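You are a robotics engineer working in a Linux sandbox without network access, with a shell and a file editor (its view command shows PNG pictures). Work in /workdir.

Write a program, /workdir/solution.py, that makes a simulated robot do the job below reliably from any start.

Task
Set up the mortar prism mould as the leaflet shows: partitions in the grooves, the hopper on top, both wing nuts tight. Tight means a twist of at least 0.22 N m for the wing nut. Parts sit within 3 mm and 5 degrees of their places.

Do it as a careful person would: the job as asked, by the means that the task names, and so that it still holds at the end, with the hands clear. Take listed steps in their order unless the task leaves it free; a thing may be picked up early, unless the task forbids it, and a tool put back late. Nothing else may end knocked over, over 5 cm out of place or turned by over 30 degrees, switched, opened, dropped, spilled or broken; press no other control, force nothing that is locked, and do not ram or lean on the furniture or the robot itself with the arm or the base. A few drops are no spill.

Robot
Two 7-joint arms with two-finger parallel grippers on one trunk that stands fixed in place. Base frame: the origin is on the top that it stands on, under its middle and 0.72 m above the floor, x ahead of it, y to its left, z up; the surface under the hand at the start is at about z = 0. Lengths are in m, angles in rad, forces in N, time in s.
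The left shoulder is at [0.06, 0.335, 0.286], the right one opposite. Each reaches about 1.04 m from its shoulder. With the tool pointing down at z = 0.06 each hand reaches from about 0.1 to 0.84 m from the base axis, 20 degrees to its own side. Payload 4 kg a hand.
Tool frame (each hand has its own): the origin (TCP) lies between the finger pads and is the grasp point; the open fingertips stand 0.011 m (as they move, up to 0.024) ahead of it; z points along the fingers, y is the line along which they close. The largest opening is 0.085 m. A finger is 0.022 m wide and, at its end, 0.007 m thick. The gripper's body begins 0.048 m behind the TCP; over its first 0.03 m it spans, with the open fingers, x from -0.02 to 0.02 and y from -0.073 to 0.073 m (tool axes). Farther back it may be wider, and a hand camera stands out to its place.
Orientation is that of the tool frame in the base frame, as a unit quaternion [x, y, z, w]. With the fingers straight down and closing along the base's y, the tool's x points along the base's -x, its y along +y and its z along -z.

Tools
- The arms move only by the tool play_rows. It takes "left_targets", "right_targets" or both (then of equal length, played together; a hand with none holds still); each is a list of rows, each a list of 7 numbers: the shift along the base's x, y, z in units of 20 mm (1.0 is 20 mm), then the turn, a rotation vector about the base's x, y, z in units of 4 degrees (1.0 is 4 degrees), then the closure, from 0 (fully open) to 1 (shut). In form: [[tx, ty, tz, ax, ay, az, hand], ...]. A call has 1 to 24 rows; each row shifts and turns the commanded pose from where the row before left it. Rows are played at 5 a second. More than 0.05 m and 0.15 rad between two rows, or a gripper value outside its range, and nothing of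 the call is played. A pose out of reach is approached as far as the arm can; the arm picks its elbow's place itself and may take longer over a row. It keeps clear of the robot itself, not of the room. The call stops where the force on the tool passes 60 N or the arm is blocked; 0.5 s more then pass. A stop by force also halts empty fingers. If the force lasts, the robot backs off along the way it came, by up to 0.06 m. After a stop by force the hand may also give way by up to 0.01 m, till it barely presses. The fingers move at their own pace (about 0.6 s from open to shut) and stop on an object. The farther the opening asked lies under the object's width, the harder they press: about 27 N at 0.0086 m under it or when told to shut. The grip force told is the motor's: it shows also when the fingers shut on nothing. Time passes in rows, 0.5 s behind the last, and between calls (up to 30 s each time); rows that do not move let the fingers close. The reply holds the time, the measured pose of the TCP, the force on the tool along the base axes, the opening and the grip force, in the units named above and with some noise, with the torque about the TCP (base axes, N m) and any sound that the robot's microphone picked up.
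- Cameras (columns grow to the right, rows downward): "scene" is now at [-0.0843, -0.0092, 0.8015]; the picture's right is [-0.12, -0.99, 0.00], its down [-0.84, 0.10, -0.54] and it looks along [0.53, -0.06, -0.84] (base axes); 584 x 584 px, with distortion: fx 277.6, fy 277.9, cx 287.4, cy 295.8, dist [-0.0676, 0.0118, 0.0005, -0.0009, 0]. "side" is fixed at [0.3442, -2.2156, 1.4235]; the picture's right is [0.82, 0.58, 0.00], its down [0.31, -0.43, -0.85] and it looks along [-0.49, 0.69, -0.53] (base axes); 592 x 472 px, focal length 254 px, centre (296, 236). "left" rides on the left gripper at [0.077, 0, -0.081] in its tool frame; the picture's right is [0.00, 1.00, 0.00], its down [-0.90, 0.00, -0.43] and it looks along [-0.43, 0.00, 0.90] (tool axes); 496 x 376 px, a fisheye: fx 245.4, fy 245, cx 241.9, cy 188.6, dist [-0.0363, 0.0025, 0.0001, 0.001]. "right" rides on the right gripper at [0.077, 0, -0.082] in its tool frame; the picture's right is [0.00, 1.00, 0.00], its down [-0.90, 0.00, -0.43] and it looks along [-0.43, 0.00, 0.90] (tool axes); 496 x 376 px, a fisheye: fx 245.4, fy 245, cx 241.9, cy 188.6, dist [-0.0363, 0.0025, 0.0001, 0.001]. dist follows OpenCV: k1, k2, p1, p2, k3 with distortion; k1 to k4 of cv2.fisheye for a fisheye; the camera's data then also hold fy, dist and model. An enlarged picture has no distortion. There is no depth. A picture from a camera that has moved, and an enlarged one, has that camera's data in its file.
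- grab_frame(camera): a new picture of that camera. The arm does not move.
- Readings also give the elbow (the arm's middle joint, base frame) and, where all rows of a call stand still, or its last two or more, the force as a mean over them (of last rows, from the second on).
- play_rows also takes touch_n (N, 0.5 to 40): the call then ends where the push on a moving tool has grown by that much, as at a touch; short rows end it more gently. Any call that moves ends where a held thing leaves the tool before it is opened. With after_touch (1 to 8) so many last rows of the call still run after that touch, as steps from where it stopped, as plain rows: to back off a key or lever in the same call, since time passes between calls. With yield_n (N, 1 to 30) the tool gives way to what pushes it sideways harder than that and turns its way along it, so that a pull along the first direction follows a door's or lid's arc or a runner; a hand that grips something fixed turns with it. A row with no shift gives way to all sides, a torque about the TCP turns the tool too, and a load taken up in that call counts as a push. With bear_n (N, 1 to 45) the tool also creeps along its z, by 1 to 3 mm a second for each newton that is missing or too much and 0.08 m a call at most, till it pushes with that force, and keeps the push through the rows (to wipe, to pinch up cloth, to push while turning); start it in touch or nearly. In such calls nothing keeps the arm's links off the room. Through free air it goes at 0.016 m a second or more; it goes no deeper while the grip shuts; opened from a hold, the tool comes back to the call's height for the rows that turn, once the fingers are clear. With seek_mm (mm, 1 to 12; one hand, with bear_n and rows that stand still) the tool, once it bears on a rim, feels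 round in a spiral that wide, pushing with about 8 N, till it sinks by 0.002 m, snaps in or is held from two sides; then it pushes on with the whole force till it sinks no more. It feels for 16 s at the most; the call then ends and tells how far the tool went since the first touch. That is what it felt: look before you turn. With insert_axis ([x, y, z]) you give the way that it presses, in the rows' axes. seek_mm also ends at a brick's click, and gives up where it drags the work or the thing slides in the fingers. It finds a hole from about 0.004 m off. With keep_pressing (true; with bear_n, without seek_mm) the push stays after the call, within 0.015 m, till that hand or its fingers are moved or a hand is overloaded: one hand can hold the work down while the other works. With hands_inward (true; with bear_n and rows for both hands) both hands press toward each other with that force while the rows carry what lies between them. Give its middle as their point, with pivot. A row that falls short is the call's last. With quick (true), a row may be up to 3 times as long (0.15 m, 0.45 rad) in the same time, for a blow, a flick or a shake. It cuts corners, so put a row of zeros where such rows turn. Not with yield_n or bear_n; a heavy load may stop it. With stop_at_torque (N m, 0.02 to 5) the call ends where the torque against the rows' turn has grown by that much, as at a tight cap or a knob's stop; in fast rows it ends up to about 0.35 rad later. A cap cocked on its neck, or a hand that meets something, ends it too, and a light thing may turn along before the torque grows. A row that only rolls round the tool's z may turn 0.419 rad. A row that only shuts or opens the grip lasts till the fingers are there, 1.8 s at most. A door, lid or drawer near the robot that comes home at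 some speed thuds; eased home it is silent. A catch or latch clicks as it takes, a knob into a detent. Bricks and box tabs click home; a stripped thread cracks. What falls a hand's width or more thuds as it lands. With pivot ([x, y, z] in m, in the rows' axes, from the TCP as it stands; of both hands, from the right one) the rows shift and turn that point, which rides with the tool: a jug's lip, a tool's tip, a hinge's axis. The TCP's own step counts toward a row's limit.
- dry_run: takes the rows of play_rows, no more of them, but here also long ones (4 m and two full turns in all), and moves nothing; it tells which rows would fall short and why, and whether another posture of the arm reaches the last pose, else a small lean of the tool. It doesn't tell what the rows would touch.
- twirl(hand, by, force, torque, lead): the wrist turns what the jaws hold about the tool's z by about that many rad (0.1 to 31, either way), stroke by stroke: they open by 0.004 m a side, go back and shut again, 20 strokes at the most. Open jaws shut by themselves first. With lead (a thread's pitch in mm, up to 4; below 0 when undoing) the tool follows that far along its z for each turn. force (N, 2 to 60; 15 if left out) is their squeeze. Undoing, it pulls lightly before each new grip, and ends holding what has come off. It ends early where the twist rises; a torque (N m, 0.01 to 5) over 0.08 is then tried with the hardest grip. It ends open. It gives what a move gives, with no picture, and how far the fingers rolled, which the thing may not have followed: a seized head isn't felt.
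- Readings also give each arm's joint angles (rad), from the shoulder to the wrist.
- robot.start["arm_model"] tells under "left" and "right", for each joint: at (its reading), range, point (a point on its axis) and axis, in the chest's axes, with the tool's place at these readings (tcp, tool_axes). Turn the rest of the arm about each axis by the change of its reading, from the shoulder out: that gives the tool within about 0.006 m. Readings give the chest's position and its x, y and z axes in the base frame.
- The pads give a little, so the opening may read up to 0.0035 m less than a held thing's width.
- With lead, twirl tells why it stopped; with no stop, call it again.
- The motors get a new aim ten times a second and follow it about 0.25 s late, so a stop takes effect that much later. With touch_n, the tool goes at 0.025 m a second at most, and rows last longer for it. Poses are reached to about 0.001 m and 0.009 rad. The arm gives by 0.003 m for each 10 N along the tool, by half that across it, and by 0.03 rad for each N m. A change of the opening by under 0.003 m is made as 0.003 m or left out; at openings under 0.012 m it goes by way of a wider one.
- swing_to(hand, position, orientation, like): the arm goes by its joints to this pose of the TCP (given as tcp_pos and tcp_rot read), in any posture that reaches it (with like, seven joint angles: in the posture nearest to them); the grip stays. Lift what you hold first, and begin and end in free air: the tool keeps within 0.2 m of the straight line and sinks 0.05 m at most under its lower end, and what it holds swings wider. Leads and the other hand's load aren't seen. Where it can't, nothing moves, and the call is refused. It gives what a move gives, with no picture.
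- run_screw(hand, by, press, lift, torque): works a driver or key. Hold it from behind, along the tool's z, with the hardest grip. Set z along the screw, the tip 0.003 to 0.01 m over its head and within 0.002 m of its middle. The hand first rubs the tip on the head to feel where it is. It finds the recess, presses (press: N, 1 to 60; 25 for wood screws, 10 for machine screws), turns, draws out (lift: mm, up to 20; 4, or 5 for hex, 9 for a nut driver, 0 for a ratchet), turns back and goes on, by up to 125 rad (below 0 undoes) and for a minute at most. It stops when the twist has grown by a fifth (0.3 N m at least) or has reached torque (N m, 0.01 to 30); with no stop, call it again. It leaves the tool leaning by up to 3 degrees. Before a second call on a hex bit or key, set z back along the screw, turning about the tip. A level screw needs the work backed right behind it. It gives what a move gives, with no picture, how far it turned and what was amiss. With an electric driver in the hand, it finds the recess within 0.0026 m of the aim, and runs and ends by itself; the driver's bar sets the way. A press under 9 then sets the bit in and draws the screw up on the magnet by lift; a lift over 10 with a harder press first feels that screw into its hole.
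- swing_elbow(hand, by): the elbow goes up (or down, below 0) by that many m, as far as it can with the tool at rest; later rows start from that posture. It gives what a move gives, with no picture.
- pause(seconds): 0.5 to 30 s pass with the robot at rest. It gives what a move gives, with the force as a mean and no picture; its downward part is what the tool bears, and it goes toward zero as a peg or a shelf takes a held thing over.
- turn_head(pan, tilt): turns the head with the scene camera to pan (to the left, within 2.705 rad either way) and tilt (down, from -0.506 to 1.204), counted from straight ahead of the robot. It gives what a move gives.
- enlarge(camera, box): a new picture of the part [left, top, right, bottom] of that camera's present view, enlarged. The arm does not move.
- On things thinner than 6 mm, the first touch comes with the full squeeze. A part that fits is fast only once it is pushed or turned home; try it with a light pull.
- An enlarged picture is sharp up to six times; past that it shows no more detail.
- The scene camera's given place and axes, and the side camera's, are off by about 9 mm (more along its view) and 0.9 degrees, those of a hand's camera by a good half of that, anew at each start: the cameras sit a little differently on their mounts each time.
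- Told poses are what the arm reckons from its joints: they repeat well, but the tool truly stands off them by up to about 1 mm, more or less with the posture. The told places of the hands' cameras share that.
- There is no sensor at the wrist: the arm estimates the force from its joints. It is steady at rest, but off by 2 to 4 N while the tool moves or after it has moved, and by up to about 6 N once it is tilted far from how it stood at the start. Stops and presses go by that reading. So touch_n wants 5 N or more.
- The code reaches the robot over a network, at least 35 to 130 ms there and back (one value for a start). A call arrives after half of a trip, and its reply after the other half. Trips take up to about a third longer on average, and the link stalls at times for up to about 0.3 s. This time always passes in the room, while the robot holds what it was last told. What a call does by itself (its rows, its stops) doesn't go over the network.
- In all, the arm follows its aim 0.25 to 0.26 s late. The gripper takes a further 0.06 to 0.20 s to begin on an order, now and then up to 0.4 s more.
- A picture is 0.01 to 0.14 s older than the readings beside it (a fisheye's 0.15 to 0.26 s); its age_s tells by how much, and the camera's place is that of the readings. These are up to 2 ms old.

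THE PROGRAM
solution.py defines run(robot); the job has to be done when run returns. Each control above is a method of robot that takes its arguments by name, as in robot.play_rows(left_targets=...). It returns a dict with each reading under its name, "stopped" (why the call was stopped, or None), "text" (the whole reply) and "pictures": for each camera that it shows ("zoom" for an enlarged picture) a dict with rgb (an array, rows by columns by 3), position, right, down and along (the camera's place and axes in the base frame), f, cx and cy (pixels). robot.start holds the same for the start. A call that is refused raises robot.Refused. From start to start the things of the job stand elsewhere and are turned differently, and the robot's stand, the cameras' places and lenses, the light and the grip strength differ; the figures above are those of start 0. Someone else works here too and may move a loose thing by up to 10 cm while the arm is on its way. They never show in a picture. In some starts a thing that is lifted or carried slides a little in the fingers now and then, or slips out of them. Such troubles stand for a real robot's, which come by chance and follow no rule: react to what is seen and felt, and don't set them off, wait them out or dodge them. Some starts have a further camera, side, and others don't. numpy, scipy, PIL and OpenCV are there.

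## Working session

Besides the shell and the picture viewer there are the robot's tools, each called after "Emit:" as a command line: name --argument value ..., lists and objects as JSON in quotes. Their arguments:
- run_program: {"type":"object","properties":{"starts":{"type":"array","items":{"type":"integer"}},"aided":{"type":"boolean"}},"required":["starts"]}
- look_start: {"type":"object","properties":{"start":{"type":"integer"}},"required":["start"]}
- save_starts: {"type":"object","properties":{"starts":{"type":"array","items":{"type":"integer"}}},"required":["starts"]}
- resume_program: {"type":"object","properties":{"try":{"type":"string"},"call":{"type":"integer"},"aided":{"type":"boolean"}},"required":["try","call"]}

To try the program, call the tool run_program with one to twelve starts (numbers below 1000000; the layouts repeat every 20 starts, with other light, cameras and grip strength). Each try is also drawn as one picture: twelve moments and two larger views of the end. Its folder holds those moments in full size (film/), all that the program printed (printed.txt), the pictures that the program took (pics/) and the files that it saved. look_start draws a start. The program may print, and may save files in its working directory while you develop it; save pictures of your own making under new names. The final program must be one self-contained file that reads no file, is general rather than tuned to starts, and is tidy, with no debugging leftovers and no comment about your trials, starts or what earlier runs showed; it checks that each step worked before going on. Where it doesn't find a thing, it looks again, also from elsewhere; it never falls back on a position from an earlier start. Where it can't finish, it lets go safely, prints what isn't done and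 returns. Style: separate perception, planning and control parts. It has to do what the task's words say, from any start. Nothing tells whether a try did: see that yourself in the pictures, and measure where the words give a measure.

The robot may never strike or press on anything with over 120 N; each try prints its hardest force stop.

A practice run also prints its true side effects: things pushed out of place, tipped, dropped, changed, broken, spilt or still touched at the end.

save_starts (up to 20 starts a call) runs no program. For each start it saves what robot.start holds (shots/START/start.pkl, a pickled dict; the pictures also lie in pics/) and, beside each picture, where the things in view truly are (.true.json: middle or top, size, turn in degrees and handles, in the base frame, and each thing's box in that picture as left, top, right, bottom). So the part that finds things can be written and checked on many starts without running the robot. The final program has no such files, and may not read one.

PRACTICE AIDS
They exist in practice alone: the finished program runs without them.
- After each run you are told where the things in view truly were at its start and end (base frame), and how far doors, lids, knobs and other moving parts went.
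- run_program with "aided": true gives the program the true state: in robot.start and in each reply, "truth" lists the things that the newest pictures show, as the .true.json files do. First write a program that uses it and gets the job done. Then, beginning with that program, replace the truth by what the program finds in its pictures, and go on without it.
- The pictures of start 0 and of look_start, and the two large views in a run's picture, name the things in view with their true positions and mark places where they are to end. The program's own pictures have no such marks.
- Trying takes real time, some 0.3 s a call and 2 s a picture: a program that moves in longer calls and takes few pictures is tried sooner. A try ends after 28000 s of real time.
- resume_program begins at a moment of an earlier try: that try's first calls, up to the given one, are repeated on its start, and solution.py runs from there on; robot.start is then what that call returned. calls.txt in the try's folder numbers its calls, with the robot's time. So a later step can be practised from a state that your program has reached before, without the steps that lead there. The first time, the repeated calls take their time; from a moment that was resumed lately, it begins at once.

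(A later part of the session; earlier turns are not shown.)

```bash
cd /workdir/dev; cat src/a_geom.py src/b_solids.py src/c_gripper.py src/d_parts.py
```

```text
import contextlib
import copy
import functools
import heapq
import itertools

import cv2
import numpy as np
from scipy import ndimage
from scipy.optimize import least_squares
from scipy.spatial.transform import Rotation

# ======================================================================
# Geometry: poses are 4 x 4 matrices, lengths in m, angles in rad
# ======================================================================

MM = 0.001
DEG = np.pi / 180
X, Y, Z = np.eye(3)


def unit(v):
    v = np.asarray(v, float)
    return v / np.maximum(np.linalg.norm(v, axis=-1, keepdims=True), 1e-12)


def wrap(angle, period=2 * np.pi):
    return (angle + period / 2) % period - period / 2


def pose(position=(0, 0, 0), rotation=None):
    T = np.eye(4)
    T[:3, 3] = position
    if rotation is not None:
        T[:3, :3] = rotation
    return T


def shift(x=0.0, y=0.0, z=0.0):
    return pose((x, y, z))


def turn(axis, angle):
    return pose(rotation=Rotation.from_rotvec(unit(axis) * angle).as_matrix())


def flat_pose(x, y, z, yaw):
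    return shift(x, y, z) @ turn(Z, yaw)


def small_motion(six):
    """The pose for a shift and a rotation vector."""
    return pose(six[:3], Rotation.from_rotvec(six[3:6]).as_matrix())


def inverse(T):
    return pose(-T[:3, :3].T @ T[:3, 3], T[:3, :3].T)


def apply(T, points):
    return np.asarray(points, float) @ T[:3, :3].T + T[:3, 3]


def moved(T, by):
    """T shifted along the base axes."""
    return pose(by) @ T


def rotation_between(A, B):
    """The rotation vector, in base axes, that turns pose A into pose B."""
    return Rotation.from_matrix(B[:3, :3] @ A[:3, :3].T).as_rotvec()


def distance(A, B):
    return float(np.linalg.norm(A[:3, 3] - B[:3, 3]))


def angle_between(A, B):
    return float(np.linalg.norm(rotation_between(A, B)))


def blend(A, B, share):
    R = Rotation.from_rotvec(share * rotation_between(A, B)).as_matrix() @ A[:3, :3]
    return pose(A[:3, 3] + share * (B[:3, 3] - A[:3, 3]), R)


def yaw_of(T):
    return float(np.arctan2(T[1, 0], T[0, 0]))


def tilt_of(T):
    """The angle between the pose's z and the vertical."""
    return float(np.arccos(np.clip(T[2, 2], -1, 1)))


# The tool pointing down, with its camera on the side of the base's +x.
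DOWN = turn(X, np.pi)


class Solids:
    """A set of boxes and upright cylinders, each with its own pose."""

    def __init__(self, poses=(), halves=(), rounds=()):
        self.poses = np.array(poses, float).reshape(-1, 4, 4)
        self.halves = np.array(halves, float).reshape(-1, 3)
        self.rounds = np.array(rounds, bool)

    def __add__(self, other):
        return Solids(np.concatenate([self.poses, other.poses]),
                      np.concatenate([self.halves, other.halves]),
                      np.concatenate([self.rounds, other.rounds]))

    def __len__(self):
        return len(self.poses)

    def at(self, T):
        return Solids(T @ self.poses, self.halves, self.rounds)

    def grown(self, by):
        return Solids(self.poses, self.halves + by, self.rounds)

    def only(self, keep):
        return Solids(self.poses[keep], self.halves[keep], self.rounds[keep])

    def corners(self):
        """Sixteen points round each solid, whose hull is the solid."""
        a = np.arange(8) * np.pi / 4 + np.pi / 8
        ring = np.array([(x, y, z) for z in (-1, 1) for x, y in 1.04 * np.stack([np.cos(a), np.sin(a)], axis=1)])
        local = np.where(self.rounds[:, None, None], ring, np.sign(ring)) * self.halves[:, None]
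        return local @ self.poses[:, :3, :3].transpose(0, 2, 1) + self.poses[:, None, :3, 3]

    def _local(self, points):
        return (points[None] - self.poses[:, None, :3, 3]) @ self.poses[:, :3, :3]

    def gaps(self, points):
        """Signed distances, one row for each solid and one column for each point."""
        local = np.abs(self._local(points))
        over = local - self.halves[:, None]
        if self.rounds.any():
            radial = np.hypot(local[self.rounds, :, 0], local[self.rounds, :, 1])
            over[self.rounds, :, 0] = radial - self.halves[self.rounds, :1]
            over[self.rounds, :, 1] = -1.0
        a, b, c = over[..., 0], over[..., 1], over[..., 2]
        outside = np.sqrt(np.maximum(a, 0) ** 2 + np.maximum(b, 0) ** 2 + np.maximum(c, 0) ** 2)
        return outside + np.minimum(np.maximum(np.maximum(a, b), c), 0)

    def hide(self, points, eye):
        """Which points lie behind a solid, seen from the eye."""
        if not len(self):
            return np.zeros(len(points), bool)
        start = self._local(eye[None])
        way = self._local(points) - start
        way = np.where(np.abs(way) < 1e-9, 1e-9, way)
        a, b = (-self.halves[:, None] - start) / way, (self.halves[:, None] - start) / way
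        enter, leave = np.minimum(a, b).max(axis=2), np.maximum(a, b).min(axis=2)
        if self.rounds.any():
            s, w = start[self.rounds, :, :2], way[self.rounds, :, :2]
            square = (w * w).sum(2)
            middle = -(s * w).sum(2) / square
            rest = middle ** 2 - ((s * s).sum(2) - self.halves[self.rounds, :1] ** 2) / square
            half = np.where(rest > 0, np.sqrt(np.abs(rest)), -1.0)
            enter[self.rounds] = np.maximum(enter[self.rounds], middle - half)
            leave[self.rounds] = np.minimum(leave[self.rounds], middle + half)
        return ((enter < leave) & (enter < 1) & (leave > 0)).any(axis=0)


def box(x0, x1, y0, y1, z0, z1):
    low, high = np.sort([[x0, y0, z0], [x1, y1, z1]], axis=0)
    return Solids([pose((low + high) / 2)], [(high - low) / 2], [False])


def cylinder(x, y, radius, z0, z1):
    return Solids([shift(x, y, (z0 + z1) / 2)], [(radius, radius, abs(z1 - z0) / 2)], [True])


def union(solids):
    return sum(solids, Solids())


class Shape:
    """A rigid thing: its solids, and the edges by which it is seen.

    An edge point is a row of place, tangent, outward direction, spread and weight.
    A bevel shows as two lines, which lie by the spread to either side of its points.
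    """

    def __init__(self, solids):
        self.solids, self.rows, self.shafts = solids, np.empty((0, 13)), []

    @property
    def points(self):
        return self.rows[:, :3]

    @staticmethod
    def _rows(points, tangents, outward, weight, spread=0):
        vectors = [np.broadcast_to(v, points.shape) for v in (points, tangents, outward, spread)]
        return np.hstack([*vectors, np.full((len(points), 1), weight)])

    def line(self, a, b, step=3 * MM, weight=1.0, outward=0, spread=0):
        a, b = np.array(a, float), np.array(b, float)
        n = max(3, round(np.linalg.norm(b - a) / step))
        points = a + np.linspace(1, n, n)[:, None] / (n + 1) * (b - a)
        self.rows = np.vstack([self.rows, self._rows(points, unit(b - a), outward, weight, spread)])

    def outline(self, corners, step=3 * MM, weight=1.0):
        """A level polygon, anticlockwise round the material."""
        for a, b in zip(corners, corners[1:] + corners[:1]):
            self.line(a, b, step, weight, np.cross(unit(np.subtract(b, a)), Z))

    def rectangle(self, x0, x1, y0, y1, z, step=3 * MM, weight=1.0):
        self.outline([(x0, y0, z), (x1, y0, z), (x1, y1, z), (x0, y1, z)], step, weight)

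    def circle(self, x, y, radius, z, n=16, weight=1.0, facing=1):
        a = np.arange(n) * 2 * np.pi / n
        out = np.stack([np.cos(a), np.sin(a), 0 * a], axis=1)
        ring = self._rows((x, y, z) + radius * out, np.cross(Z, out), facing * out, weight)
        self.rows = np.vstack([self.rows, ring])

    def hole(self, x, y, radius, z, n=16, weight=1.0):
        self.circle(x, y, radius, z, n, weight, facing=-1)

    def shaft(self, x, y, radius, z0, z1, n=8, weight=1.0):
        """The two outlines of an upright cylinder, which depend on the viewpoint."""
        self.shafts.append((np.array([x, y, 0.0]), radius, np.linspace(z0, z1, n + 2)[1:-1], weight))

    def edges(self, eye):
        """The edge points for an eye in the shape's own frame."""
        rows = [self.rows]
        for foot, radius, heights, weight in self.shafts:
            away = np.hypot(*(eye - foot)[:2])
            if away > 1.5 * radius:
                bearing = np.arctan2(eye[1] - foot[1], eye[0] - foot[0])
                for a in bearing + np.array([-1, 1]) * np.arccos(radius / away):
                    out = np.array([np.cos(a), np.sin(a), 0])
                    rows.append(self._rows(foot + radius * out + heights[:, None] * Z, Z, out, weight))
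        return np.vstack(rows)


class Group:
    """Several shapes that are fitted as one rigid thing."""

    def __init__(self, members):
        self.members = members
        self.solids = union(shape.solids.at(T) for shape, T in members)
        self.points = np.vstack([apply(T, shape.points) for shape, T in members])

    def edges(self, eye):
        placed = []
        for shape, T in self.members:
            rows = shape.edges(apply(inverse(T), eye))
            vectors = rows[:, 3:12].reshape(-1, 3) @ T[:3, :3].T
            placed.append(np.hstack([apply(T, rows[:, :3]), vectors.reshape(-1, 9), rows[:, 12:]]))
        return np.vstack(placed)


# ======================================================================
# The gripper, in its tool frame
# ======================================================================

FULL_OPENING = 0.085
PAD_LENGTH, PAD_HALF_WIDTH, PAD_THICKNESS = 0.0375, 0.011, 0.0075


def finger_joints(opening):
    """(y, z) of the joints of one finger's linkage: inner, pad, outer, elbow and drive."""
    inner, drive = np.array([0.0132, -0.0775]), np.array([0.0306, -0.0835])
    lean = np.arcsin((opening / 2 + PAD_THICKNESS - inner[0]) / 0.0575)
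    pad = inner + 0.0575 * np.array([np.sin(lean), np.cos(lean)])
    swing = 0.570 - lean
    elbow = drive + 0.0318 * np.array([np.cos(swing), np.sin(swing)])
    return inner, pad, pad + (0.018, -0.0065), elbow, drive


def tip_ahead(opening):
    """How far the fingertips stand ahead of the TCP."""
    return finger_joints(opening)[1][1] + 0.0445


def gripper_solids(opening):
    """The fingers and the palm, as they hide things from the hand's camera."""
    inner, pad, outer, elbow, drive = finger_joints(opening)
    tip, near = tip_ahead(opening), opening / 2

    def link(a, b, half_width):
        length = np.linalg.norm(b - a) / 2 + 0.007
        slope = turn(X, np.arctan2(b[1] - a[1], b[0] - a[0]))
        return box(-half_width, half_width, -length, length, -0.007, 0.007).at(shift(0, *(a + b) / 2) @ slope)

    finger = union([box(-PAD_HALF_WIDTH, PAD_HALF_WIDTH, near, near + PAD_THICKNESS, tip - PAD_LENGTH, tip),
                    box(-0.011, 0.011, near, near + 0.014, pad[1], tip - 0.015),
                    link(inner, pad, 0.0195), link(pad, outer, 0.0135),
                    link(outer, elbow, 0.0135), link(elbow, drive, 0.0135)])
    return finger + finger.at(turn(Z, np.pi)) + box(-0.0375, 0.0375, -0.043, 0.043, -0.14, -0.066)


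class Spheres:
    """A moving body as a cloud of spheres, for clearance checks."""

    def __init__(self, centres=(), radii=()):
        self.centres = np.array(centres, float).reshape(-1, 3)
        self.radii = np.zeros(len(self.centres)) + radii

    def __add__(self, other):
        return Spheres(np.vstack([self.centres, other.centres]), np.concatenate([self.radii, other.radii]))

    def at(self, T):
        return Spheres(apply(T, self.centres), self.radii)


def lattice(xs, ys, zs):
    return np.array(list(itertools.product(xs, ys, zs)))


@functools.lru_cache(maxsize=256)
def gripper_spheres(opening):
    """The whole hand: fingers, palm and camera."""
    inner, pad, outer, elbow, drive = finger_joints(opening)
    tip, near, r = tip_ahead(opening), opening / 2, PAD_THICKNESS / 2

    def link(a, b, half_width, n):
        xs = np.linspace(0.007 - half_width, half_width - 0.007, 2 + (half_width > 0.015))
        return Spheres([(x, y, z) for y, z in np.linspace(a, b, n) for x in xs], 0.0072)

    finger = (Spheres(lattice(np.linspace(-0.0075, 0.0075, 4), [near + r], tip - np.linspace(r, 0.034, 6)), r)
              + Spheres(lattice([-0.011, 0, 0.011], [near, near + PAD_THICKNESS], [tip]), 0.0)
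              + link((near + 0.007, tip - 0.022), pad, 0.012, 3) + link(inner, pad, 0.0195, 5)
              + link(outer, elbow, 0.0135, 5) + link(elbow, drive, 0.0135, 3))
    palm = (Spheres(lattice([-0.02, 0.02], [-0.025, 0, 0.025], [-0.083]), 0.02)
            + Spheres(lattice([0], [0], [-0.105, -0.13]), 0.043))
    camera = (Spheres(lattice([0.055, 0.08], [-0.015, 0.015], [-0.095]), 0.02)
              + Spheres(lattice([0.058], [-0.026, 0, 0.026], [-0.153]), 0.026)
              + Spheres(lattice([-0.04], [0], [-0.115]), 0.022))
    return finger + finger.at(turn(Z, np.pi)) + palm + camera


def covering_spheres(solids, step=0.02):
    """Spheres that roughly cover the solids."""
    cover = Spheres()
    for T, half in zip(solids.poses, solids.halves):
        counts = np.ceil(2 * half / step).astype(int)
        ticks = [(np.arange(n) + 0.5) * 2 * h / n - h for h, n in zip(half, counts)]
        cover += Spheres(apply(T, lattice(*ticks)), np.linalg.norm(half / counts))
    return cover


# ======================================================================
# The parts of the kit
# ======================================================================

BASE_HALF, BASE_TOP = (0.100, 0.145), 0.012
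PIN_X, PIN_Y, PIN_TOP = 0.050, 0.087, 0.0263
STUD_Y, STUD_TOP, COLLAR_TOP = 0.128, 0.095, 0.0512
PLATE_HEIGHT = 0.040
END_PLATE_SIZE, PARTITION_SIZE = np.array([(0.180, 0.014, PLATE_HEIGHT), (0.166, 0.010, PLATE_HEIGHT)])
LEAFLET_LEAN, RACK_HEIGHT = 22 * DEG, 0.015
GROOVES, GROOVE_WIDTH, GROOVE_DEPTH = (-0.075, -0.025, 0.025, 0.075), 0.0114, 0.0036
HOPPER_HEIGHT, EAR_THICKNESS = 0.028, 0.006
SLEEVE_HEIGHT, SLEEVE_RADIUS = 0.026, 0.011
HUB_HEIGHT, HUB_RADIUS, NUT_HEIGHT, NUT_SPAN = 0.013, 0.009, 0.025, 0.042
SLEEVE_TOP = BASE_TOP + PLATE_HEIGHT + EAR_THICKNESS + SLEEVE_HEIGHT
LEDGES = 0.005, BASE_TOP + PLATE_HEIGHT + EAR_THICKNESS, BASE_TOP + PLATE_HEIGHT + HOPPER_HEIGHT
NUT_TRAVEL, PITCH = 7 * MM, 1.25 * MM
WING = [(0.009, 0.003), (0.0138, 0.0043), (0.021, 0.015), (0.0205, 0.023), (0.0155, 0.025), (0.009, 0.0135)]


def base_shape():
    """The base plate. Origin: on the table under its middle; the studs lie along y."""
    hx, hy = BASE_HALF
    shape = Shape(box(-hx, hx, -hy, hy, 0, BASE_TOP - 0.5 * MM))
    shape.rectangle(-hx + 0.6 * MM, hx - 0.6 * MM, -hy + 0.6 * MM, hy - 0.6 * MM, BASE_TOP, 5 * MM, 0.4)
    for b in (-1, 1):
        y = b * STUD_Y
        shape.solids += cylinder(0, y, 0.008, 0, COLLAR_TOP) + cylinder(0, y, 0.004, 0, STUD_TOP - MM)
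        shape.circle(0, y, 0.0031, STUD_TOP, 12)
        shape.circle(0, y, 0.008, COLLAR_TOP, 24)
        shape.shaft(0, y, 0.004, COLLAR_TOP, STUD_TOP, 12)
        shape.shaft(0, y, 0.008, BASE_TOP, COLLAR_TOP, 6, 0.5)
        for a in (-1, 1):
            shape.solids += cylinder(a * PIN_X, b * PIN_Y, 0.003, 0, PIN_TOP - 2 * MM)
            shape.circle(a * PIN_X, b * PIN_Y, 0.0017, PIN_TOP, 12)
            shape.circle(a * 0.085, b * 0.130, 0.00335, 0.0145, 16)
            shape.hole(a * 0.085, b * 0.130, 0.0016, 0.0145, 8)
    return shape


def end_plate_shape():
    """An end plate. Origin: its middle; x runs along it, z up, and the grooves face +y."""
    hx, hy, hz = END_PLATE_SIZE / 2
    corners = [(-hx, hy), (-hx, -hy), (hx, -hy), (hx, hy)]
    solids = box(-hx, hx, -hy, hy - GROOVE_DEPTH, -hz, hz)
    for x in GROOVES[::-1]:
        a, b = x + GROOVE_WIDTH / 2, x - GROOVE_WIDTH / 2
        solids += box(corners[-1][0], a, 0, hy, -hz, hz)
        corners += [(a, hy), (a, hy - GROOVE_DEPTH), (b, hy - GROOVE_DEPTH), (b, hy)]
    shape = Shape(solids + box(corners[-1][0], -hx, 0, hy, -hz, hz))
    for z in (-hz, hz):
        shape.outline([(x, y, z) for x, y in corners], 2.5 * MM)
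        for x in (-PIN_X, PIN_X):
            shape.hole(x, 0, 0.0034, z, 20)
    for x, y in corners:
        shape.line((x, y, -hz), (x, y, hz), 5 * MM, 0.6)
    return shape


def partition_shape():
    """A partition, with bevelled edges. Origin: its middle; x runs along it, z up."""
    half, bevel = PARTITION_SIZE / 2, MM
    shape = Shape(Solids([np.eye(4)], [half - bevel / 2], [False]))
    for i, a, b in itertools.product(range(3), (-1, 1), (-1, 1)):
        along, u, v = np.roll(np.eye(3), -i, axis=0) * [[1], [a], [b]]
        middle, end = (u + v) * (half - bevel / 2), along * (half - bevel)
        shape.line(middle - end, middle + end, min(end.sum() / 8, 3 * MM), 1.0, unit(u + v), (u - v) * bevel / 2)
    return shape


def hopper_shape():
    """The hopper. Origin: the middle of its underside; the ears lie along x."""
    top, ear = HOPPER_HEIGHT, EAR_THICKNESS
    shape = Shape(union(box(a * 0.080, a * 0.086, -0.076, 0.076, 0, top)
                        + box(-0.086, 0.086, a * 0.070, a * 0.076, 0, top)
                        + box(-0.086, 0.086, a * 0.022, a * 0.028, 0, top)
                        + box(a * 0.086, a * 0.142, -0.014, 0.014, 0, ear) for a in (-1, 1)))
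    shape.rectangle(-0.086, 0.086, -0.076, 0.076, top - 0.3 * MM, 5 * MM)
    for y0, y1 in ((-0.070, -0.028), (-0.022, 0.022), (0.028, 0.070)):
        shape.rectangle(0.080, -0.080, y0, y1, top - 0.3 * MM, 5 * MM)
    for a in (-1, 1):
        for b in (-1, 1):
            shape.line((a * 0.086, b * 0.0138, ear), (a * 0.142, b * 0.0138, ear))
        shape.line((a * 0.1418, -0.014, ear), (a * 0.1418, 0.014, ear))
        shape.hole(a * STUD_Y, 0, 0.005, ear, 20)
    return shape


def sleeve_shape():
    """A sleeve. Origin: its middle; z is its axis."""
    half = SLEEVE_HEIGHT / 2
    shape = Shape(cylinder(0, 0, SLEEVE_RADIUS, -half, half))
    for z in (-half, half):
        shape.circle(0, 0, SLEEVE_RADIUS - 0.1 * MM, z, 40)
        shape.hole(0, 0, 0.0056, z, 20, 0.5)
    shape.shaft(0, 0, SLEEVE_RADIUS, -half, half, 10)
    return shape


def nut_shape():
    """A wing nut. Origin: the middle of its underside; z is its axis, the wings lie along x."""
    wing = (box(-0.0035, 0.0035, -0.0022, 0.0022, -0.0095, 0.0095).at(shift(0.0145, 0, 0.014) @ turn(Y, 0.54))
            + box(0.016, 0.0205, -0.0022, 0.0022, 0.015, 0.023))
    shape = Shape(cylinder(0, 0, HUB_RADIUS, 0, HUB_HEIGHT) + wing + wing.at(turn(Z, np.pi)))
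    for z in (0, HUB_HEIGHT):
        shape.circle(0, 0, HUB_RADIUS - 0.25 * MM, z, 32)
        shape.hole(0, 0, 0.0047, z, 20, 0.7)
    shape.shaft(0, 0, HUB_RADIUS, 0, HUB_HEIGHT, 6)
    for a, y in itertools.product((-1, 1), (-0.0017, 0.0017)):
        for (x0, z0), (x1, z1) in zip(WING, WING[1:]):
            shape.line((a * x0, y, z0), (a * x1, y, z1), 1.5 * MM, 0.7)
    return shape


class Rest:
    """One way in which a part lies on the bench.

    `lay` is the part's pose in a level frame at `height`; the look repeats after the yaw `period`;
    `play` is how far it may be off this way of lying: in height, and in tilt about x and y.
    """

    def __init__(self, name, shape, lay, height, period, play):
        self.name, self.lay, self.height, self.period, self.play = name, lay, height, period, play
        self.shape = Group([(shape, lay)])
        self.lowest = -self.shape.points[:, 2].min()


class Kind:
    """A kind of part: how many there are, its colour, its shape and the ways it can lie."""

    def __init__(self, name, count, colour, shape, rests):
        self.name, self.count, self.colour, self.shape = name, count, colour, shape
        self.rests = [Rest(label, shape, *details) for label, *details in rests]
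        self.spheres = covering_spheres(shape.solids, 0.01)


def plate_kind(name, count, shape, size, faces):
    """`faces` are the quarter turns that lay the plate on a face that looks different."""
    rests = [("upright", np.eye(4), PLATE_HEIGHT / 2 + 3 * MM, len(faces) * np.pi, (5 * MM, 0.02, 0.002))]
    rests += [("flat", turn(X, face * np.pi / 2), size[1] / 2 + MM, np.pi, (4 * MM, 0.08, 0.03)) for face in faces]
    return Kind(name, count, None, shape, rests)


LEVEL = (0.3 * MM, 0.003, 0.003)
ON_SIDE = turn(X, np.pi / 2)
BASE = Kind("base", 1, "red", base_shape(), [("upright", np.eye(4), 0, np.pi, (0.1 * MM, 1e-4, 1e-4))])
END_PLATE = plate_kind("end plate", 2, end_plate_shape(), END_PLATE_SIZE, (1, -1))
PARTITION = plate_kind("partition", 4, partition_shape(), PARTITION_SIZE, (1,))
HOPPER = Kind("hopper", 1, "green", hopper_shape(), [("upright", np.eye(4), 0, np.pi, (2 * MM, 0.02, 0.01))])
SLEEVE = Kind("sleeve", 2, "black", sleeve_shape(), [
    ("upright", np.eye(4), SLEEVE_HEIGHT / 2, 0, LEVEL), ("lying", ON_SIDE, SLEEVE_RADIUS, np.pi, LEVEL)])
NUT = Kind("wing nut", 2, "gold", nut_shape(), [
    ("upright", shift(0, 0, -0.01), 0.01, np.pi, LEVEL),
    *[("lying", turn(Y, roll) @ ON_SIDE @ shift(0, 0, -0.011), HUB_RADIUS, 2 * np.pi, (0.3 * MM, 0.003, 0.15))
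      for roll in (0, -0.3, 0.3)],
    ("on its wings", turn(X, 2.09) @ shift(0, 0, -0.011), 0.0088, 2 * np.pi, (0.5 * MM, 0.03, 0.01))])
THICKNESS = {END_PLATE: END_PLATE_SIZE[1], PARTITION: PARTITION_SIZE[1]}
PARTS, SMALL_PARTS = (END_PLATE, PARTITION, HOPPER, SLEEVE, NUT), (SLEEVE, NUT)
```

```bash
cd /workdir/dev; cat src/e_view.py src/f_colour.py src/g_find.py
```

```text
# ======================================================================
# Perception: pictures, and fitting a shape's edges to them
# ======================================================================


class Mount:
    """How a camera truly sits, as a correction to its told pose."""

    def __init__(self):
        self.error = np.eye(4)


class View:
    """One picture with its camera. `blinds` (solids) and `arms` (spheres) are the robot in it."""

    def __init__(self, picture, mount, blinds=None, arms=None):
        self.rgb = np.asarray(picture["rgb"])
        self.height, self.width = self.rgb.shape[:2]
        axes = np.array([picture["right"], picture["down"], picture["along"]]).T
        self.told = pose(picture["position"], Rotation.from_matrix(axes).as_matrix())
        self.mount = mount
        self.blinds, self.arms = blinds or Solids(), arms or Spheres()
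        self.f = np.array([picture["f"], picture.get("fy", picture["f"])])
        self.centre = np.array([picture["cx"], picture["cy"]])
        self.model, self.dist = picture.get("model"), picture.get("dist")
        if self.model is None:
            self.centre = self.centre - 0.5
        self.smooth = cv2.GaussianBlur(self.rgb.astype(np.float32), (0, 0), 0.7)
        self.tone = np.log(self.smooth + 25)

    @property
    def camera(self):
        return self.told @ self.mount.error

    @property
    def eye(self):
        return self.camera[:3, 3]

    def colours(self):
        return Colours(self)

    def clear(self):
        """The pixels that show the room and not the robot."""
        hidden = silhouette(self.project(self.blinds.corners()), (self.height, self.width))
        away = np.linalg.norm(self.arms.centres - self.eye, axis=1)
        ahead = (self.arms.centres - self.eye) @ self.camera[:3, 2]
        for pixel, radius, reach, depth in zip(self.project(self.arms.centres), self.arms.radii, away, ahead):
            if depth > 0.3 * reach:
                size = self.f[0] * radius / reach * (reach / depth) ** (0.5 if self.model == "fisheye" else 1.5)
                cv2.circle(hidden, (int(pixel[0]), int(pixel[1])), int(size), 1, -1)
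        hidden = cv2.dilate(hidden, disc(int(0.025 * self.f[0])))
        return self.inside(np.moveaxis(np.indices(hidden.shape)[::-1], 0, 2)) & (hidden == 0)

    def project(self, points, camera=None):
        p = apply(inverse(self.camera if camera is None else camera), points)
        if self.model == "fisheye":
            radius = np.maximum(np.hypot(p[..., 0], p[..., 1]), 1e-9)
            angle = np.arctan2(radius, p[..., 2])
            bent = angle * np.polyval([*self.dist[::-1], 1], angle ** 2)
            flat = p[..., :2] * np.where(angle < 1.6, bent / radius, 1e4)[..., None]
        else:
            flat = p[..., :2] / np.maximum(p[..., 2:], 1e-4)
            if self.model == "radial":
                square = np.minimum((flat ** 2).sum(-1, keepdims=True), 3.0)
                flat = flat * (1 + square * (self.dist[0] + square * self.dist[1]))
        return self.centre + self.f * flat

    def locate(self, pixel, height):
        """The point at that height which shows at the pixel."""
        wanted = (np.asarray(pixel, float) - self.centre) / self.f
        flat = wanted.copy()
        for _ in range(12):
            shown = (self.project(np.r_[flat, 1.0], np.eye(4)) - self.centre) / self.f
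            flat += (wanted - shown) * (1 + flat @ flat * (self.model == "fisheye")) ** 0.7
        ray = self.camera[:3, :3] @ np.r_[flat, 1.0]
        return self.eye + ray * (height - self.eye[2]) / min(ray[2], -0.05)

    def inside(self, pixels, border=2):
        inside = ((pixels > border) & (pixels < (self.width - 1 - border, self.height - 1 - border))).all(-1)
        if self.model == "fisheye":
            inside &= np.linalg.norm(pixels - self.centre, axis=-1) < 0.97 * self.f[0]
        return inside

    def sees(self, points, others=None):
        """Which of the points are in the picture and not hidden."""
        seen = self.inside(self.project(points))
        screens = self.blinds if others is None else self.blinds + others
        seen[seen] = ~screens.hide(points[seen], self.eye)
        return seen


def disc(radius):
    return cv2.getStructuringElement(cv2.MORPH_ELLIPSE, (2 * radius + 1,) * 2)


def silhouette(pieces, size):
    """A mask of the convex pieces, each given by the pixels of its corners."""
    mask = np.zeros(size, np.uint8)
    for corners in (np.clip(pieces, -4000, 4000) * 8).astype(np.int32):
        cv2.fillConvexPoly(mask, cv2.convexHull(corners), 1, shift=3)
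    return mask


def sample(image, pixels):
    """The image at a two-dimensional array of pixel places."""
    pixels = np.clip(pixels, -9, 9999).astype(np.float32)
    return cv2.remap(image, pixels[..., 0], pixels[..., 1], cv2.INTER_LINEAR, borderMode=cv2.BORDER_REPLICATE)


class EdgeProfiles:
    """The picture's edge strength across each visible edge point of a shape."""

    STEPS = np.arange(-20, 21)

    def __init__(self, view, shape, T, reach, others):
        rows = shape.edges(apply(inverse(T), view.eye))
        screens = shape.solids.grown(-0.3 * MM).at(T) + others.grown(0.5 * MM)
        rows = rows[view.sees(apply(T, rows[:, :3]), screens)]
        self.points, tangents, self.outward, spread = np.split(rows[:, :12], 4, axis=1)
        self.weights = rows[:, 12]
        self.view, self.count = view, len(rows)
        if not self.count:
            return
        placed = apply(T, self.points)
        self.pixels = view.project(placed)
        along = unit(view.project(apply(T, self.points + 0.1 * MM * tangents)) - self.pixels)
        self.normals = along[:, ::-1] * (1, -1)
        self.scale = view.f[0] / np.maximum(apply(inverse(view.camera), placed)[:, 2], 0.02)
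        stride = np.maximum(reach * self.scale / 14, 0.5)
        self.offsets = stride[:, None] * self.STEPS
        across = self.pixels[:, None] + self.offsets[..., None] * self.normals[:, None]
        span = np.maximum(stride, 1.0)[:, None, None] * self.normals[:, None]

        def contrast(at):
            slope = sum(sample(view.tone, at + span + side * along[:, None])
                        - sample(view.tone, at - span + side * along[:, None]) for side in (-1.5, 0, 1.5)) / 3
            return np.sqrt((slope ** 2).mean(axis=2))

        apart = (view.project(apply(T, self.points + spread)) - self.pixels)[:, None]
        strength = np.sqrt(contrast(across + apart) * contrast(across - apart)) if spread.any() else contrast(across)
        before, after = np.roll(strength, 1, axis=1), np.roll(strength, -1, axis=1)
        peak = (strength > before) & (strength >= after) & view.inside(across)
        peak[:, [0, -1]] = False
        bend = np.minimum(before - 2 * strength + after, -1e-6)
        self.offsets = self.offsets + peak * stride[:, None] * 0.5 * (before - after) / bend
        self.peaks = peak * strength ** 2 / (strength ** 2 + 0.07 ** 2) * (0.5 + 0.5 * np.minimum(strength / 0.4, 1))

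    def shifts(self, T, swell, camera=None):
        """How far, in pixels, each edge point moves across its edge under another pose."""
        points = apply(T, self.points + swell * self.outward)
        return ((self.view.project(points, camera) - self.pixels) * self.normals).sum(1)


class Fit:
    """A fitted pose, the share of its edges that the pictures show, and its uncertainty."""

    def __init__(self, T, support=0.0, count=0, sigma=np.full(6, np.inf)):
        self.pose, self.support, self.count, self.sigma = T, support, count, sigma


def fit_shape(views, shape, guess, sigma, reach, others=None, mount=None, prior=None):
    """Fit a shape's pose, and a camera's mount if given, to the edges in the views.

    The pose may leave `prior` (the guess by default) by about `sigma`: three shifts and three
    turns in its own frame. Edges are sought as far as `reach` from their guessed places. Bevels
    and glare make a thing look a little thinner or thicker, so that swell is fitted too.
    """
    others = Solids() if others is None else others
    prior = guess if prior is None else prior
    sigma = np.array([*sigma, *([5 * MM] * 3 + [0.7 * DEG] * 3 if mount else []), 0.3 * MM])
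    poses = [inverse(prior) @ guess] + ([mount.error] if mount else [])
    x = np.concatenate([np.r_[T[:3, 3], Rotation.from_matrix(T[:3, :3]).as_rotvec()] for T in poses] + [[0.0]])

    def shifts(profiles, x):
        T = prior @ small_motion(x)
        error = small_motion(x[6:]) if mount else None
        return np.concatenate([p.shifts(T, x[-1], p.view.told @ error if p.view.mount is mount else None)
                               for p in profiles])

    for window in (reach, max(reach / 2.5, 0.6 * MM), 0.5 * MM):
        profiles = [EdgeProfiles(v, shape, prior @ small_motion(x), window, others) for v in views]
        profiles = [p for p in profiles if p.count]
        if not profiles:
            return Fit(guess)
        now = shifts(profiles, x)
        J = np.stack([(shifts(profiles, x + step) - now) / 1e-5 for step in 1e-5 * np.eye(len(x))], axis=1)
        offsets, peaks, scale, weights = (np.concatenate([getattr(p, name) for p in profiles])
                                          for name in ("offsets", "peaks", "scale", "weights"))
        offsets = offsets - now[:, None]
        noise = np.hypot(0.5, 0.15 * MM * scale)
        change = np.zeros(len(x))
        for width in np.geomspace(0.7 * window, 0.25 * window, 8):
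            spread = np.hypot(noise, width * scale)
            likely = peaks * np.exp(-0.5 * ((offsets - (J @ change)[:, None]) / spread[:, None]) ** 2)
            total = likely.sum(1)
            target = (likely * offsets).sum(1) / np.maximum(total, 1e-9)
            trust = weights * total / (total + 0.15) / spread ** 2 / 4
            normal = (J.T * trust) @ J + np.diag(sigma ** -2.0)
            change = np.linalg.solve(normal, J.T @ (trust * target) - x / sigma ** 2)
        x = x + change
        if mount:
            mount.error = small_motion(x[6:])
    close = np.abs(offsets - (J @ change)[:, None]) < 2.2 * noise[:, None]
    support = np.average(np.minimum((peaks * close).max(1) / 0.4, 1), weights=weights)
    return Fit(prior @ small_motion(x), float(support), len(weights), np.sqrt(np.diag(np.linalg.inv(normal)))[:6])


class Colours:
    """A picture's pixels sorted by material. Colours are judged against the bench top's own."""

    def __init__(self, view):
        red, green, blue = np.moveaxis(np.log(view.smooth + 12), 2, 0)
        reddish, yellowish = red - green, green - blue
        bench = self.surely_bench(reddish + yellowish, (np.abs(reddish - yellowish) < 0.15) & (green > 4))
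        reddish, yellowish, light = (c - np.median(c[bench]) for c in (reddish, yellowish, green))
        warm = reddish + yellowish
        self.bench = (np.abs(warm) < 0.13) & (np.abs(reddish - yellowish) < 0.11) & (np.abs(light + 0.1) < 0.5)
        self.pale = (warm < -0.13) & (reddish > -0.25) & (light > -0.45)
        self.steel = (warm < -0.13) & (reddish > -0.3)
        self.red = reddish - yellowish > 0.22
        self.green = (reddish - yellowish < -0.2) & (reddish < -0.25)
        self.gold = (yellowish > 0.3) & (yellowish - reddish > 0.25) & ~self.green
        self.black = ((light < -0.8) | self.steel & (light < 0)) & ~self.green & ~self.red & ~self.gold

    @staticmethod
    def surely_bench(warmth, dull):
        """Of the dull colours that fill much of the picture, the bench top's is the warmest."""
        counts, edges = np.histogram(warmth[dull], np.arange(0.1, 0.56, 0.01))
        counts = ndimage.gaussian_filter1d(counts.astype(float), 2.5, mode="nearest")
        peaks = np.flatnonzero((counts[1:-1] > counts[:-2]) & (counts[1:-1] >= counts[2:])) + 1
        peaks = peaks[counts[peaks] > 0.25 * counts[peaks].max(initial=0)]
        bench = dull & (np.abs(warmth - (edges[peaks[-1]] if len(peaks) else 0.3)) < 0.06)
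        return bench | (bench.sum() < 50)


# ======================================================================
# Perception: finding the parts and the room
# ======================================================================


class Thing:
    """A part as it was seen. `frame` is the level frame of its rest, `ground` the height that it lies on."""

    def __init__(self, kind, rest, frame, score=0.0, ground=0.0):
        self.kind, self.rest, self.frame, self.score, self.ground = kind, rest, frame, score, ground

    @property
    def pose(self):
        return self.frame @ self.rest.lay

    @property
    def place(self):
        return self.frame[:3, 3]

    @property
    def solids(self):
        return self.rest.shape.solids.at(self.frame)

    @property
    def points(self):
        return apply(self.frame, self.rest.shape.points)

    def fitted(self, views, reach, others=None, mount=None):
        """The thing with its pose fitted to the views; its score is the share of edges seen."""
        rest, size = self.rest, np.abs(self.rest.shape.points).max()
        prior = flat_pose(*self.place[:2], self.ground + rest.height, yaw_of(self.frame))
        sigma = [2 * reach, 2 * reach, *rest.play, 2 * reach / size if rest.period else 1e-4]
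        fit = fit_shape(views, rest.shape, self.frame, sigma, reach, others, mount, prior)
        sunk = self.ground - apply(fit.pose, rest.shape.points)[:, 2].min()
        if sunk > MM:
            sigma[2] = 0.2 * MM
            fit = fit_shape(views, rest.shape, lifted(fit.pose, sunk), sigma, min(reach, 0.004), others)
        return Thing(self.kind, rest, fit.pose, fit.support * min(fit.count / 30, 1), self.ground)


def match_blob(view, kind, blob, ground=0.0):
    """The poses of a part whose silhouettes suit a mask, the best first; the score is the overlap."""
    rows, columns = np.nonzero(blob)
    centre = np.array([columns.mean(), rows.mean()])
    zoom = 30 / (np.hypot(columns - centre[0], rows - centre[1]).max() + 1)
    size, middle = (96, 96), np.array([48.0, 48.0])
    smooth = cv2.GaussianBlur(blob.astype(np.float32), (0, 0), 0.4 / min(zoom, 1))
    seen = cv2.warpAffine(smooth, np.c_[zoom * np.eye(2), middle - zoom * centre], size) > 0.5

    def trial(rest, corners, spot, yaw):
        pieces = (view.project(apply(flat_pose(*spot, yaw), corners)) - centre) * zoom + middle
        moments = cv2.moments(silhouette(pieces, size))
        off = middle - np.array([moments["m10"], moments["m01"]]) / max(moments["m00"], 1)
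        drawn = silhouette(pieces + off, size) > 0
        return (drawn & seen).sum() / max((drawn | seen).sum(), 1), yaw, off

    matches = []
    for rest in kind.rests:
        corners = rest.shape.solids.corners()
        height = ground + rest.height
        spot = view.locate(centre, height + corners[..., 2].mean())
        spot[2] = height
        coarse = [trial(rest, corners, spot, yaw) for yaw in np.arange(0, rest.period + 1e-6, 15 * DEG)[:24]]
        coarse.sort(key=lambda t: -t[0])
        rivals = [t for t in coarse if abs(wrap(t[1] - coarse[0][1], rest.period or 1)) > 0.6]
        for _, rough, off in coarse[:1] + rivals[:1]:
            near = view.locate(view.project(spot) + off / zoom, height)
            steps = np.linspace(-8, 8, 7) * DEG if rest.period else [0]
            overlap, yaw, off = max((trial(rest, corners, near, rough + s) for s in steps), key=lambda t: t[0])
            near = view.locate(view.project(near) + off / zoom, height)
            matches.append(Thing(kind, rest, flat_pose(*near, yaw), overlap, ground))
    return sorted(matches, key=lambda thing: -thing.score)


def ground_at(base, points):
    """The height of what lies under the points: the base plate or the bench."""
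    return BASE_TOP * (np.abs(apply(inverse(base.frame), points)[..., :2]) < BASE_HALF).all(axis=-1)


def find_by_colour(view, kind, ground=0.0, base=None):
    """For each patch of the part's colour and about its size, the poses that suit it."""
    rest = kind.rests[0]
    mask = (getattr(view.colours, kind.colour) & view.clear).astype(np.uint8)
    pixel = view.eye[2] / view.f[0]
    mask = cv2.morphologyEx(mask, cv2.MORPH_CLOSE, disc(int(np.clip(2 * MM / pixel, 1, 8))))
    if kind is not HOPPER:
        mask = ndimage.binary_fill_holes(mask).astype(np.uint8)
    count, labels, stats, centres = cv2.connectedComponentsWithStats(mask)
    found = []
    for i in np.flatnonzero(stats[1:, cv2.CC_STAT_AREA] >= 12) + 1:
        spot = view.locate(centres[i], rest.height + (ground or 0))
        pixels = view.project(apply(pose(spot), rest.shape.solids.corners()))
        expected = cv2.contourArea(cv2.convexHull(np.clip(pixels, -4000, 4000).reshape(-1, 2).astype(np.float32)))
        if 0.2 < stats[i, cv2.CC_STAT_AREA] / max(expected, 1) < 1.8 and within_reach(spot):
            found.append(match_blob(view, kind, labels == i, ground_at(base, spot) if ground is None else ground))
    return found


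def within_reach(point):
    return point[0] > 0.03 and np.hypot(point[0] - 0.06, abs(point[1]) - 0.335) < 0.75


class BenchMap:
    """The bench from above: where any view shows its bare top, and where something pale stands."""

    STEP = 0.003

    def __init__(self, views):
        xs, ys = np.arange(-0.05, 1.0, self.STEP), np.arange(-0.9, 0.9, self.STEP)
        self.cells = np.stack(np.broadcast_arrays(xs[:, None], ys[None], 0.0), axis=2)
        bench, pale, seen = np.zeros((3, len(xs), len(ys)))
        for view in views:
            layers = np.dstack([view.colours.bench, view.colours.pale, view.clear]) & view.clear[..., None]
            pixels = view.project(self.cells)
            steep = np.linalg.norm(self.cells - view.eye, axis=2) < 2.5 * view.eye[2]
            votes = (sample(layers.astype(np.float32), pixels) > 0.6) & steep[..., None]
            bench, pale, seen = bench + votes[..., 0], pale + votes[..., 1], seen + votes[..., 2]
        self.seen = seen > 0
        self.bare = self.patches((bench > 0) & (bench >= pale), 2, 0.01)
        self.plain = bench > 0.7 * seen
        self.pale, self.paleness = (pale > 0) & ~self.bare, pale / np.maximum(seen, 1)

    def patches(self, mask, radius, area):
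        """The mask without its thin parts and its patches under that area."""
        mask = cv2.morphologyEx(mask.astype(np.uint8), cv2.MORPH_OPEN, disc(radius))
        count, labels, stats, _ = cv2.connectedComponentsWithStats(mask)
        return (stats[:, cv2.CC_STAT_AREA] * self.STEP ** 2 > area)[labels] & (mask > 0)

    def boundary(self, region, beyond, bearings):
        """The straight line along which `region` best gives way to `beyond`, facing one of the bearings.

        Returns a level frame on that line, with x across it, and the ends of the stretch along its y.
        """
        rim = region & ~ndimage.binary_erosion(region, border_value=1)
        rim = self.cells[rim & (cv2.dilate(beyond.astype(np.uint8), disc(3)) > 0)][:, :2]
        bulk = self.cells[::4, ::4][region[::4, ::4]][:, :2]
        ticks, best = np.arange(-1.5, 1.5, self.STEP), (0, 0, 0)
        for bearing in bearings:
            normal = np.array([np.cos(bearing), np.sin(bearing)])
            on_line = ndimage.gaussian_filter1d(np.histogram(rim @ normal, ticks)[0].astype(float), 1.5)
            past = len(bulk) - np.roll(np.cumsum(np.histogram(bulk @ normal, ticks)[0]), -4)
            score = on_line - 0.05 * past
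            best = max(best, (score.max(), bearing, ticks[score.argmax()] + self.STEP))
        frame = turn(Z, best[1]) @ shift(best[2])
        along = rim[np.abs(rim @ frame[:2, 0] - best[2]) < 0.012] @ frame[:2, 1]
        return (frame, along.min(), along.max()) if best[0] > 4 else (frame, 0.0, 0.0)

    def pale_share(self, frame, near, far, start, end):
        """How pale the views show a rectangle of that frame."""
        x, y, _ = np.moveaxis(apply(inverse(frame), self.cells), 2, 0)
        strip = self.seen & (x > near) & (x < far) & (y > start) & (y < end)
        return self.paleness[strip].mean() if strip.sum() > 500 else 0.0

    def walls(self):
        """Walls stand where the bare top ends along a straight line, with something pale beyond."""
        walls = Solids()
        for side, paleness in ((-90, 0.8), (0, 0.6), (90, 0.8)):
            frame, start, end = self.boundary(self.bare, self.seen & ~self.bare, np.arange(side - 15, side + 15, 0.25) * DEG)
            if end - start > 0.2 and self.pale_share(frame, 0.03, 0.15, start, end) > paleness:
                walls += box(0, 1, -2, 2, -0.1, 2).at(frame)
        return walls

    def leaflets(self, walls):
        """Leaflets are large pale patches within the walls. They lean back from their feet."""
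        inside = np.ones(self.pale.shape, bool)
        for frame, half in zip(walls.poses, walls.halves):
            inside &= apply(inverse(frame), self.cells)[..., 0] < -half[0] - 0.02
        labels, count = ndimage.label(self.patches(self.pale & inside, 1, 0.012))
        leaflets = Solids()
        for sheet in (labels == i + 1 for i in range(count)):
            frame, start, end = self.boundary(sheet, self.bare, np.arange(150, 210, 0.5) * DEG)
            if frame[0, 3] > 0.2 and end - start > 0.08 and self.pale_share(frame, -0.22, -0.005, start, end) > 0.6:
                sides = start - 0.005, end + 0.005
                leaflets += (box(-0.03, 0, *sides, 0, 0.3).at(frame @ turn(Y, -LEAFLET_LEAN))
                             + box(-0.2, -0.1, *sides, 0, 0.28).at(frame))
        return leaflets

    def room(self):
        walls = self.walls()
        return walls + self.leaflets(walls)

    def elbow_room(self, known):
        """For a coarse grid of places, how far the bare top reaches round each, but for the known solids."""
        away = known.gaps(self.cells.reshape(-1, 3)).min(axis=0, initial=1).reshape(self.plain.shape)
        free = self.patches(self.plain | (away < 0.012) | self.bare & (away < 0.04), 1, 0.01)
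        room = ndimage.distance_transform_edt(free, self.STEP)
        return self.cells[::7, ::7].reshape(-1, 3), room[::7, ::7].ravel()
```

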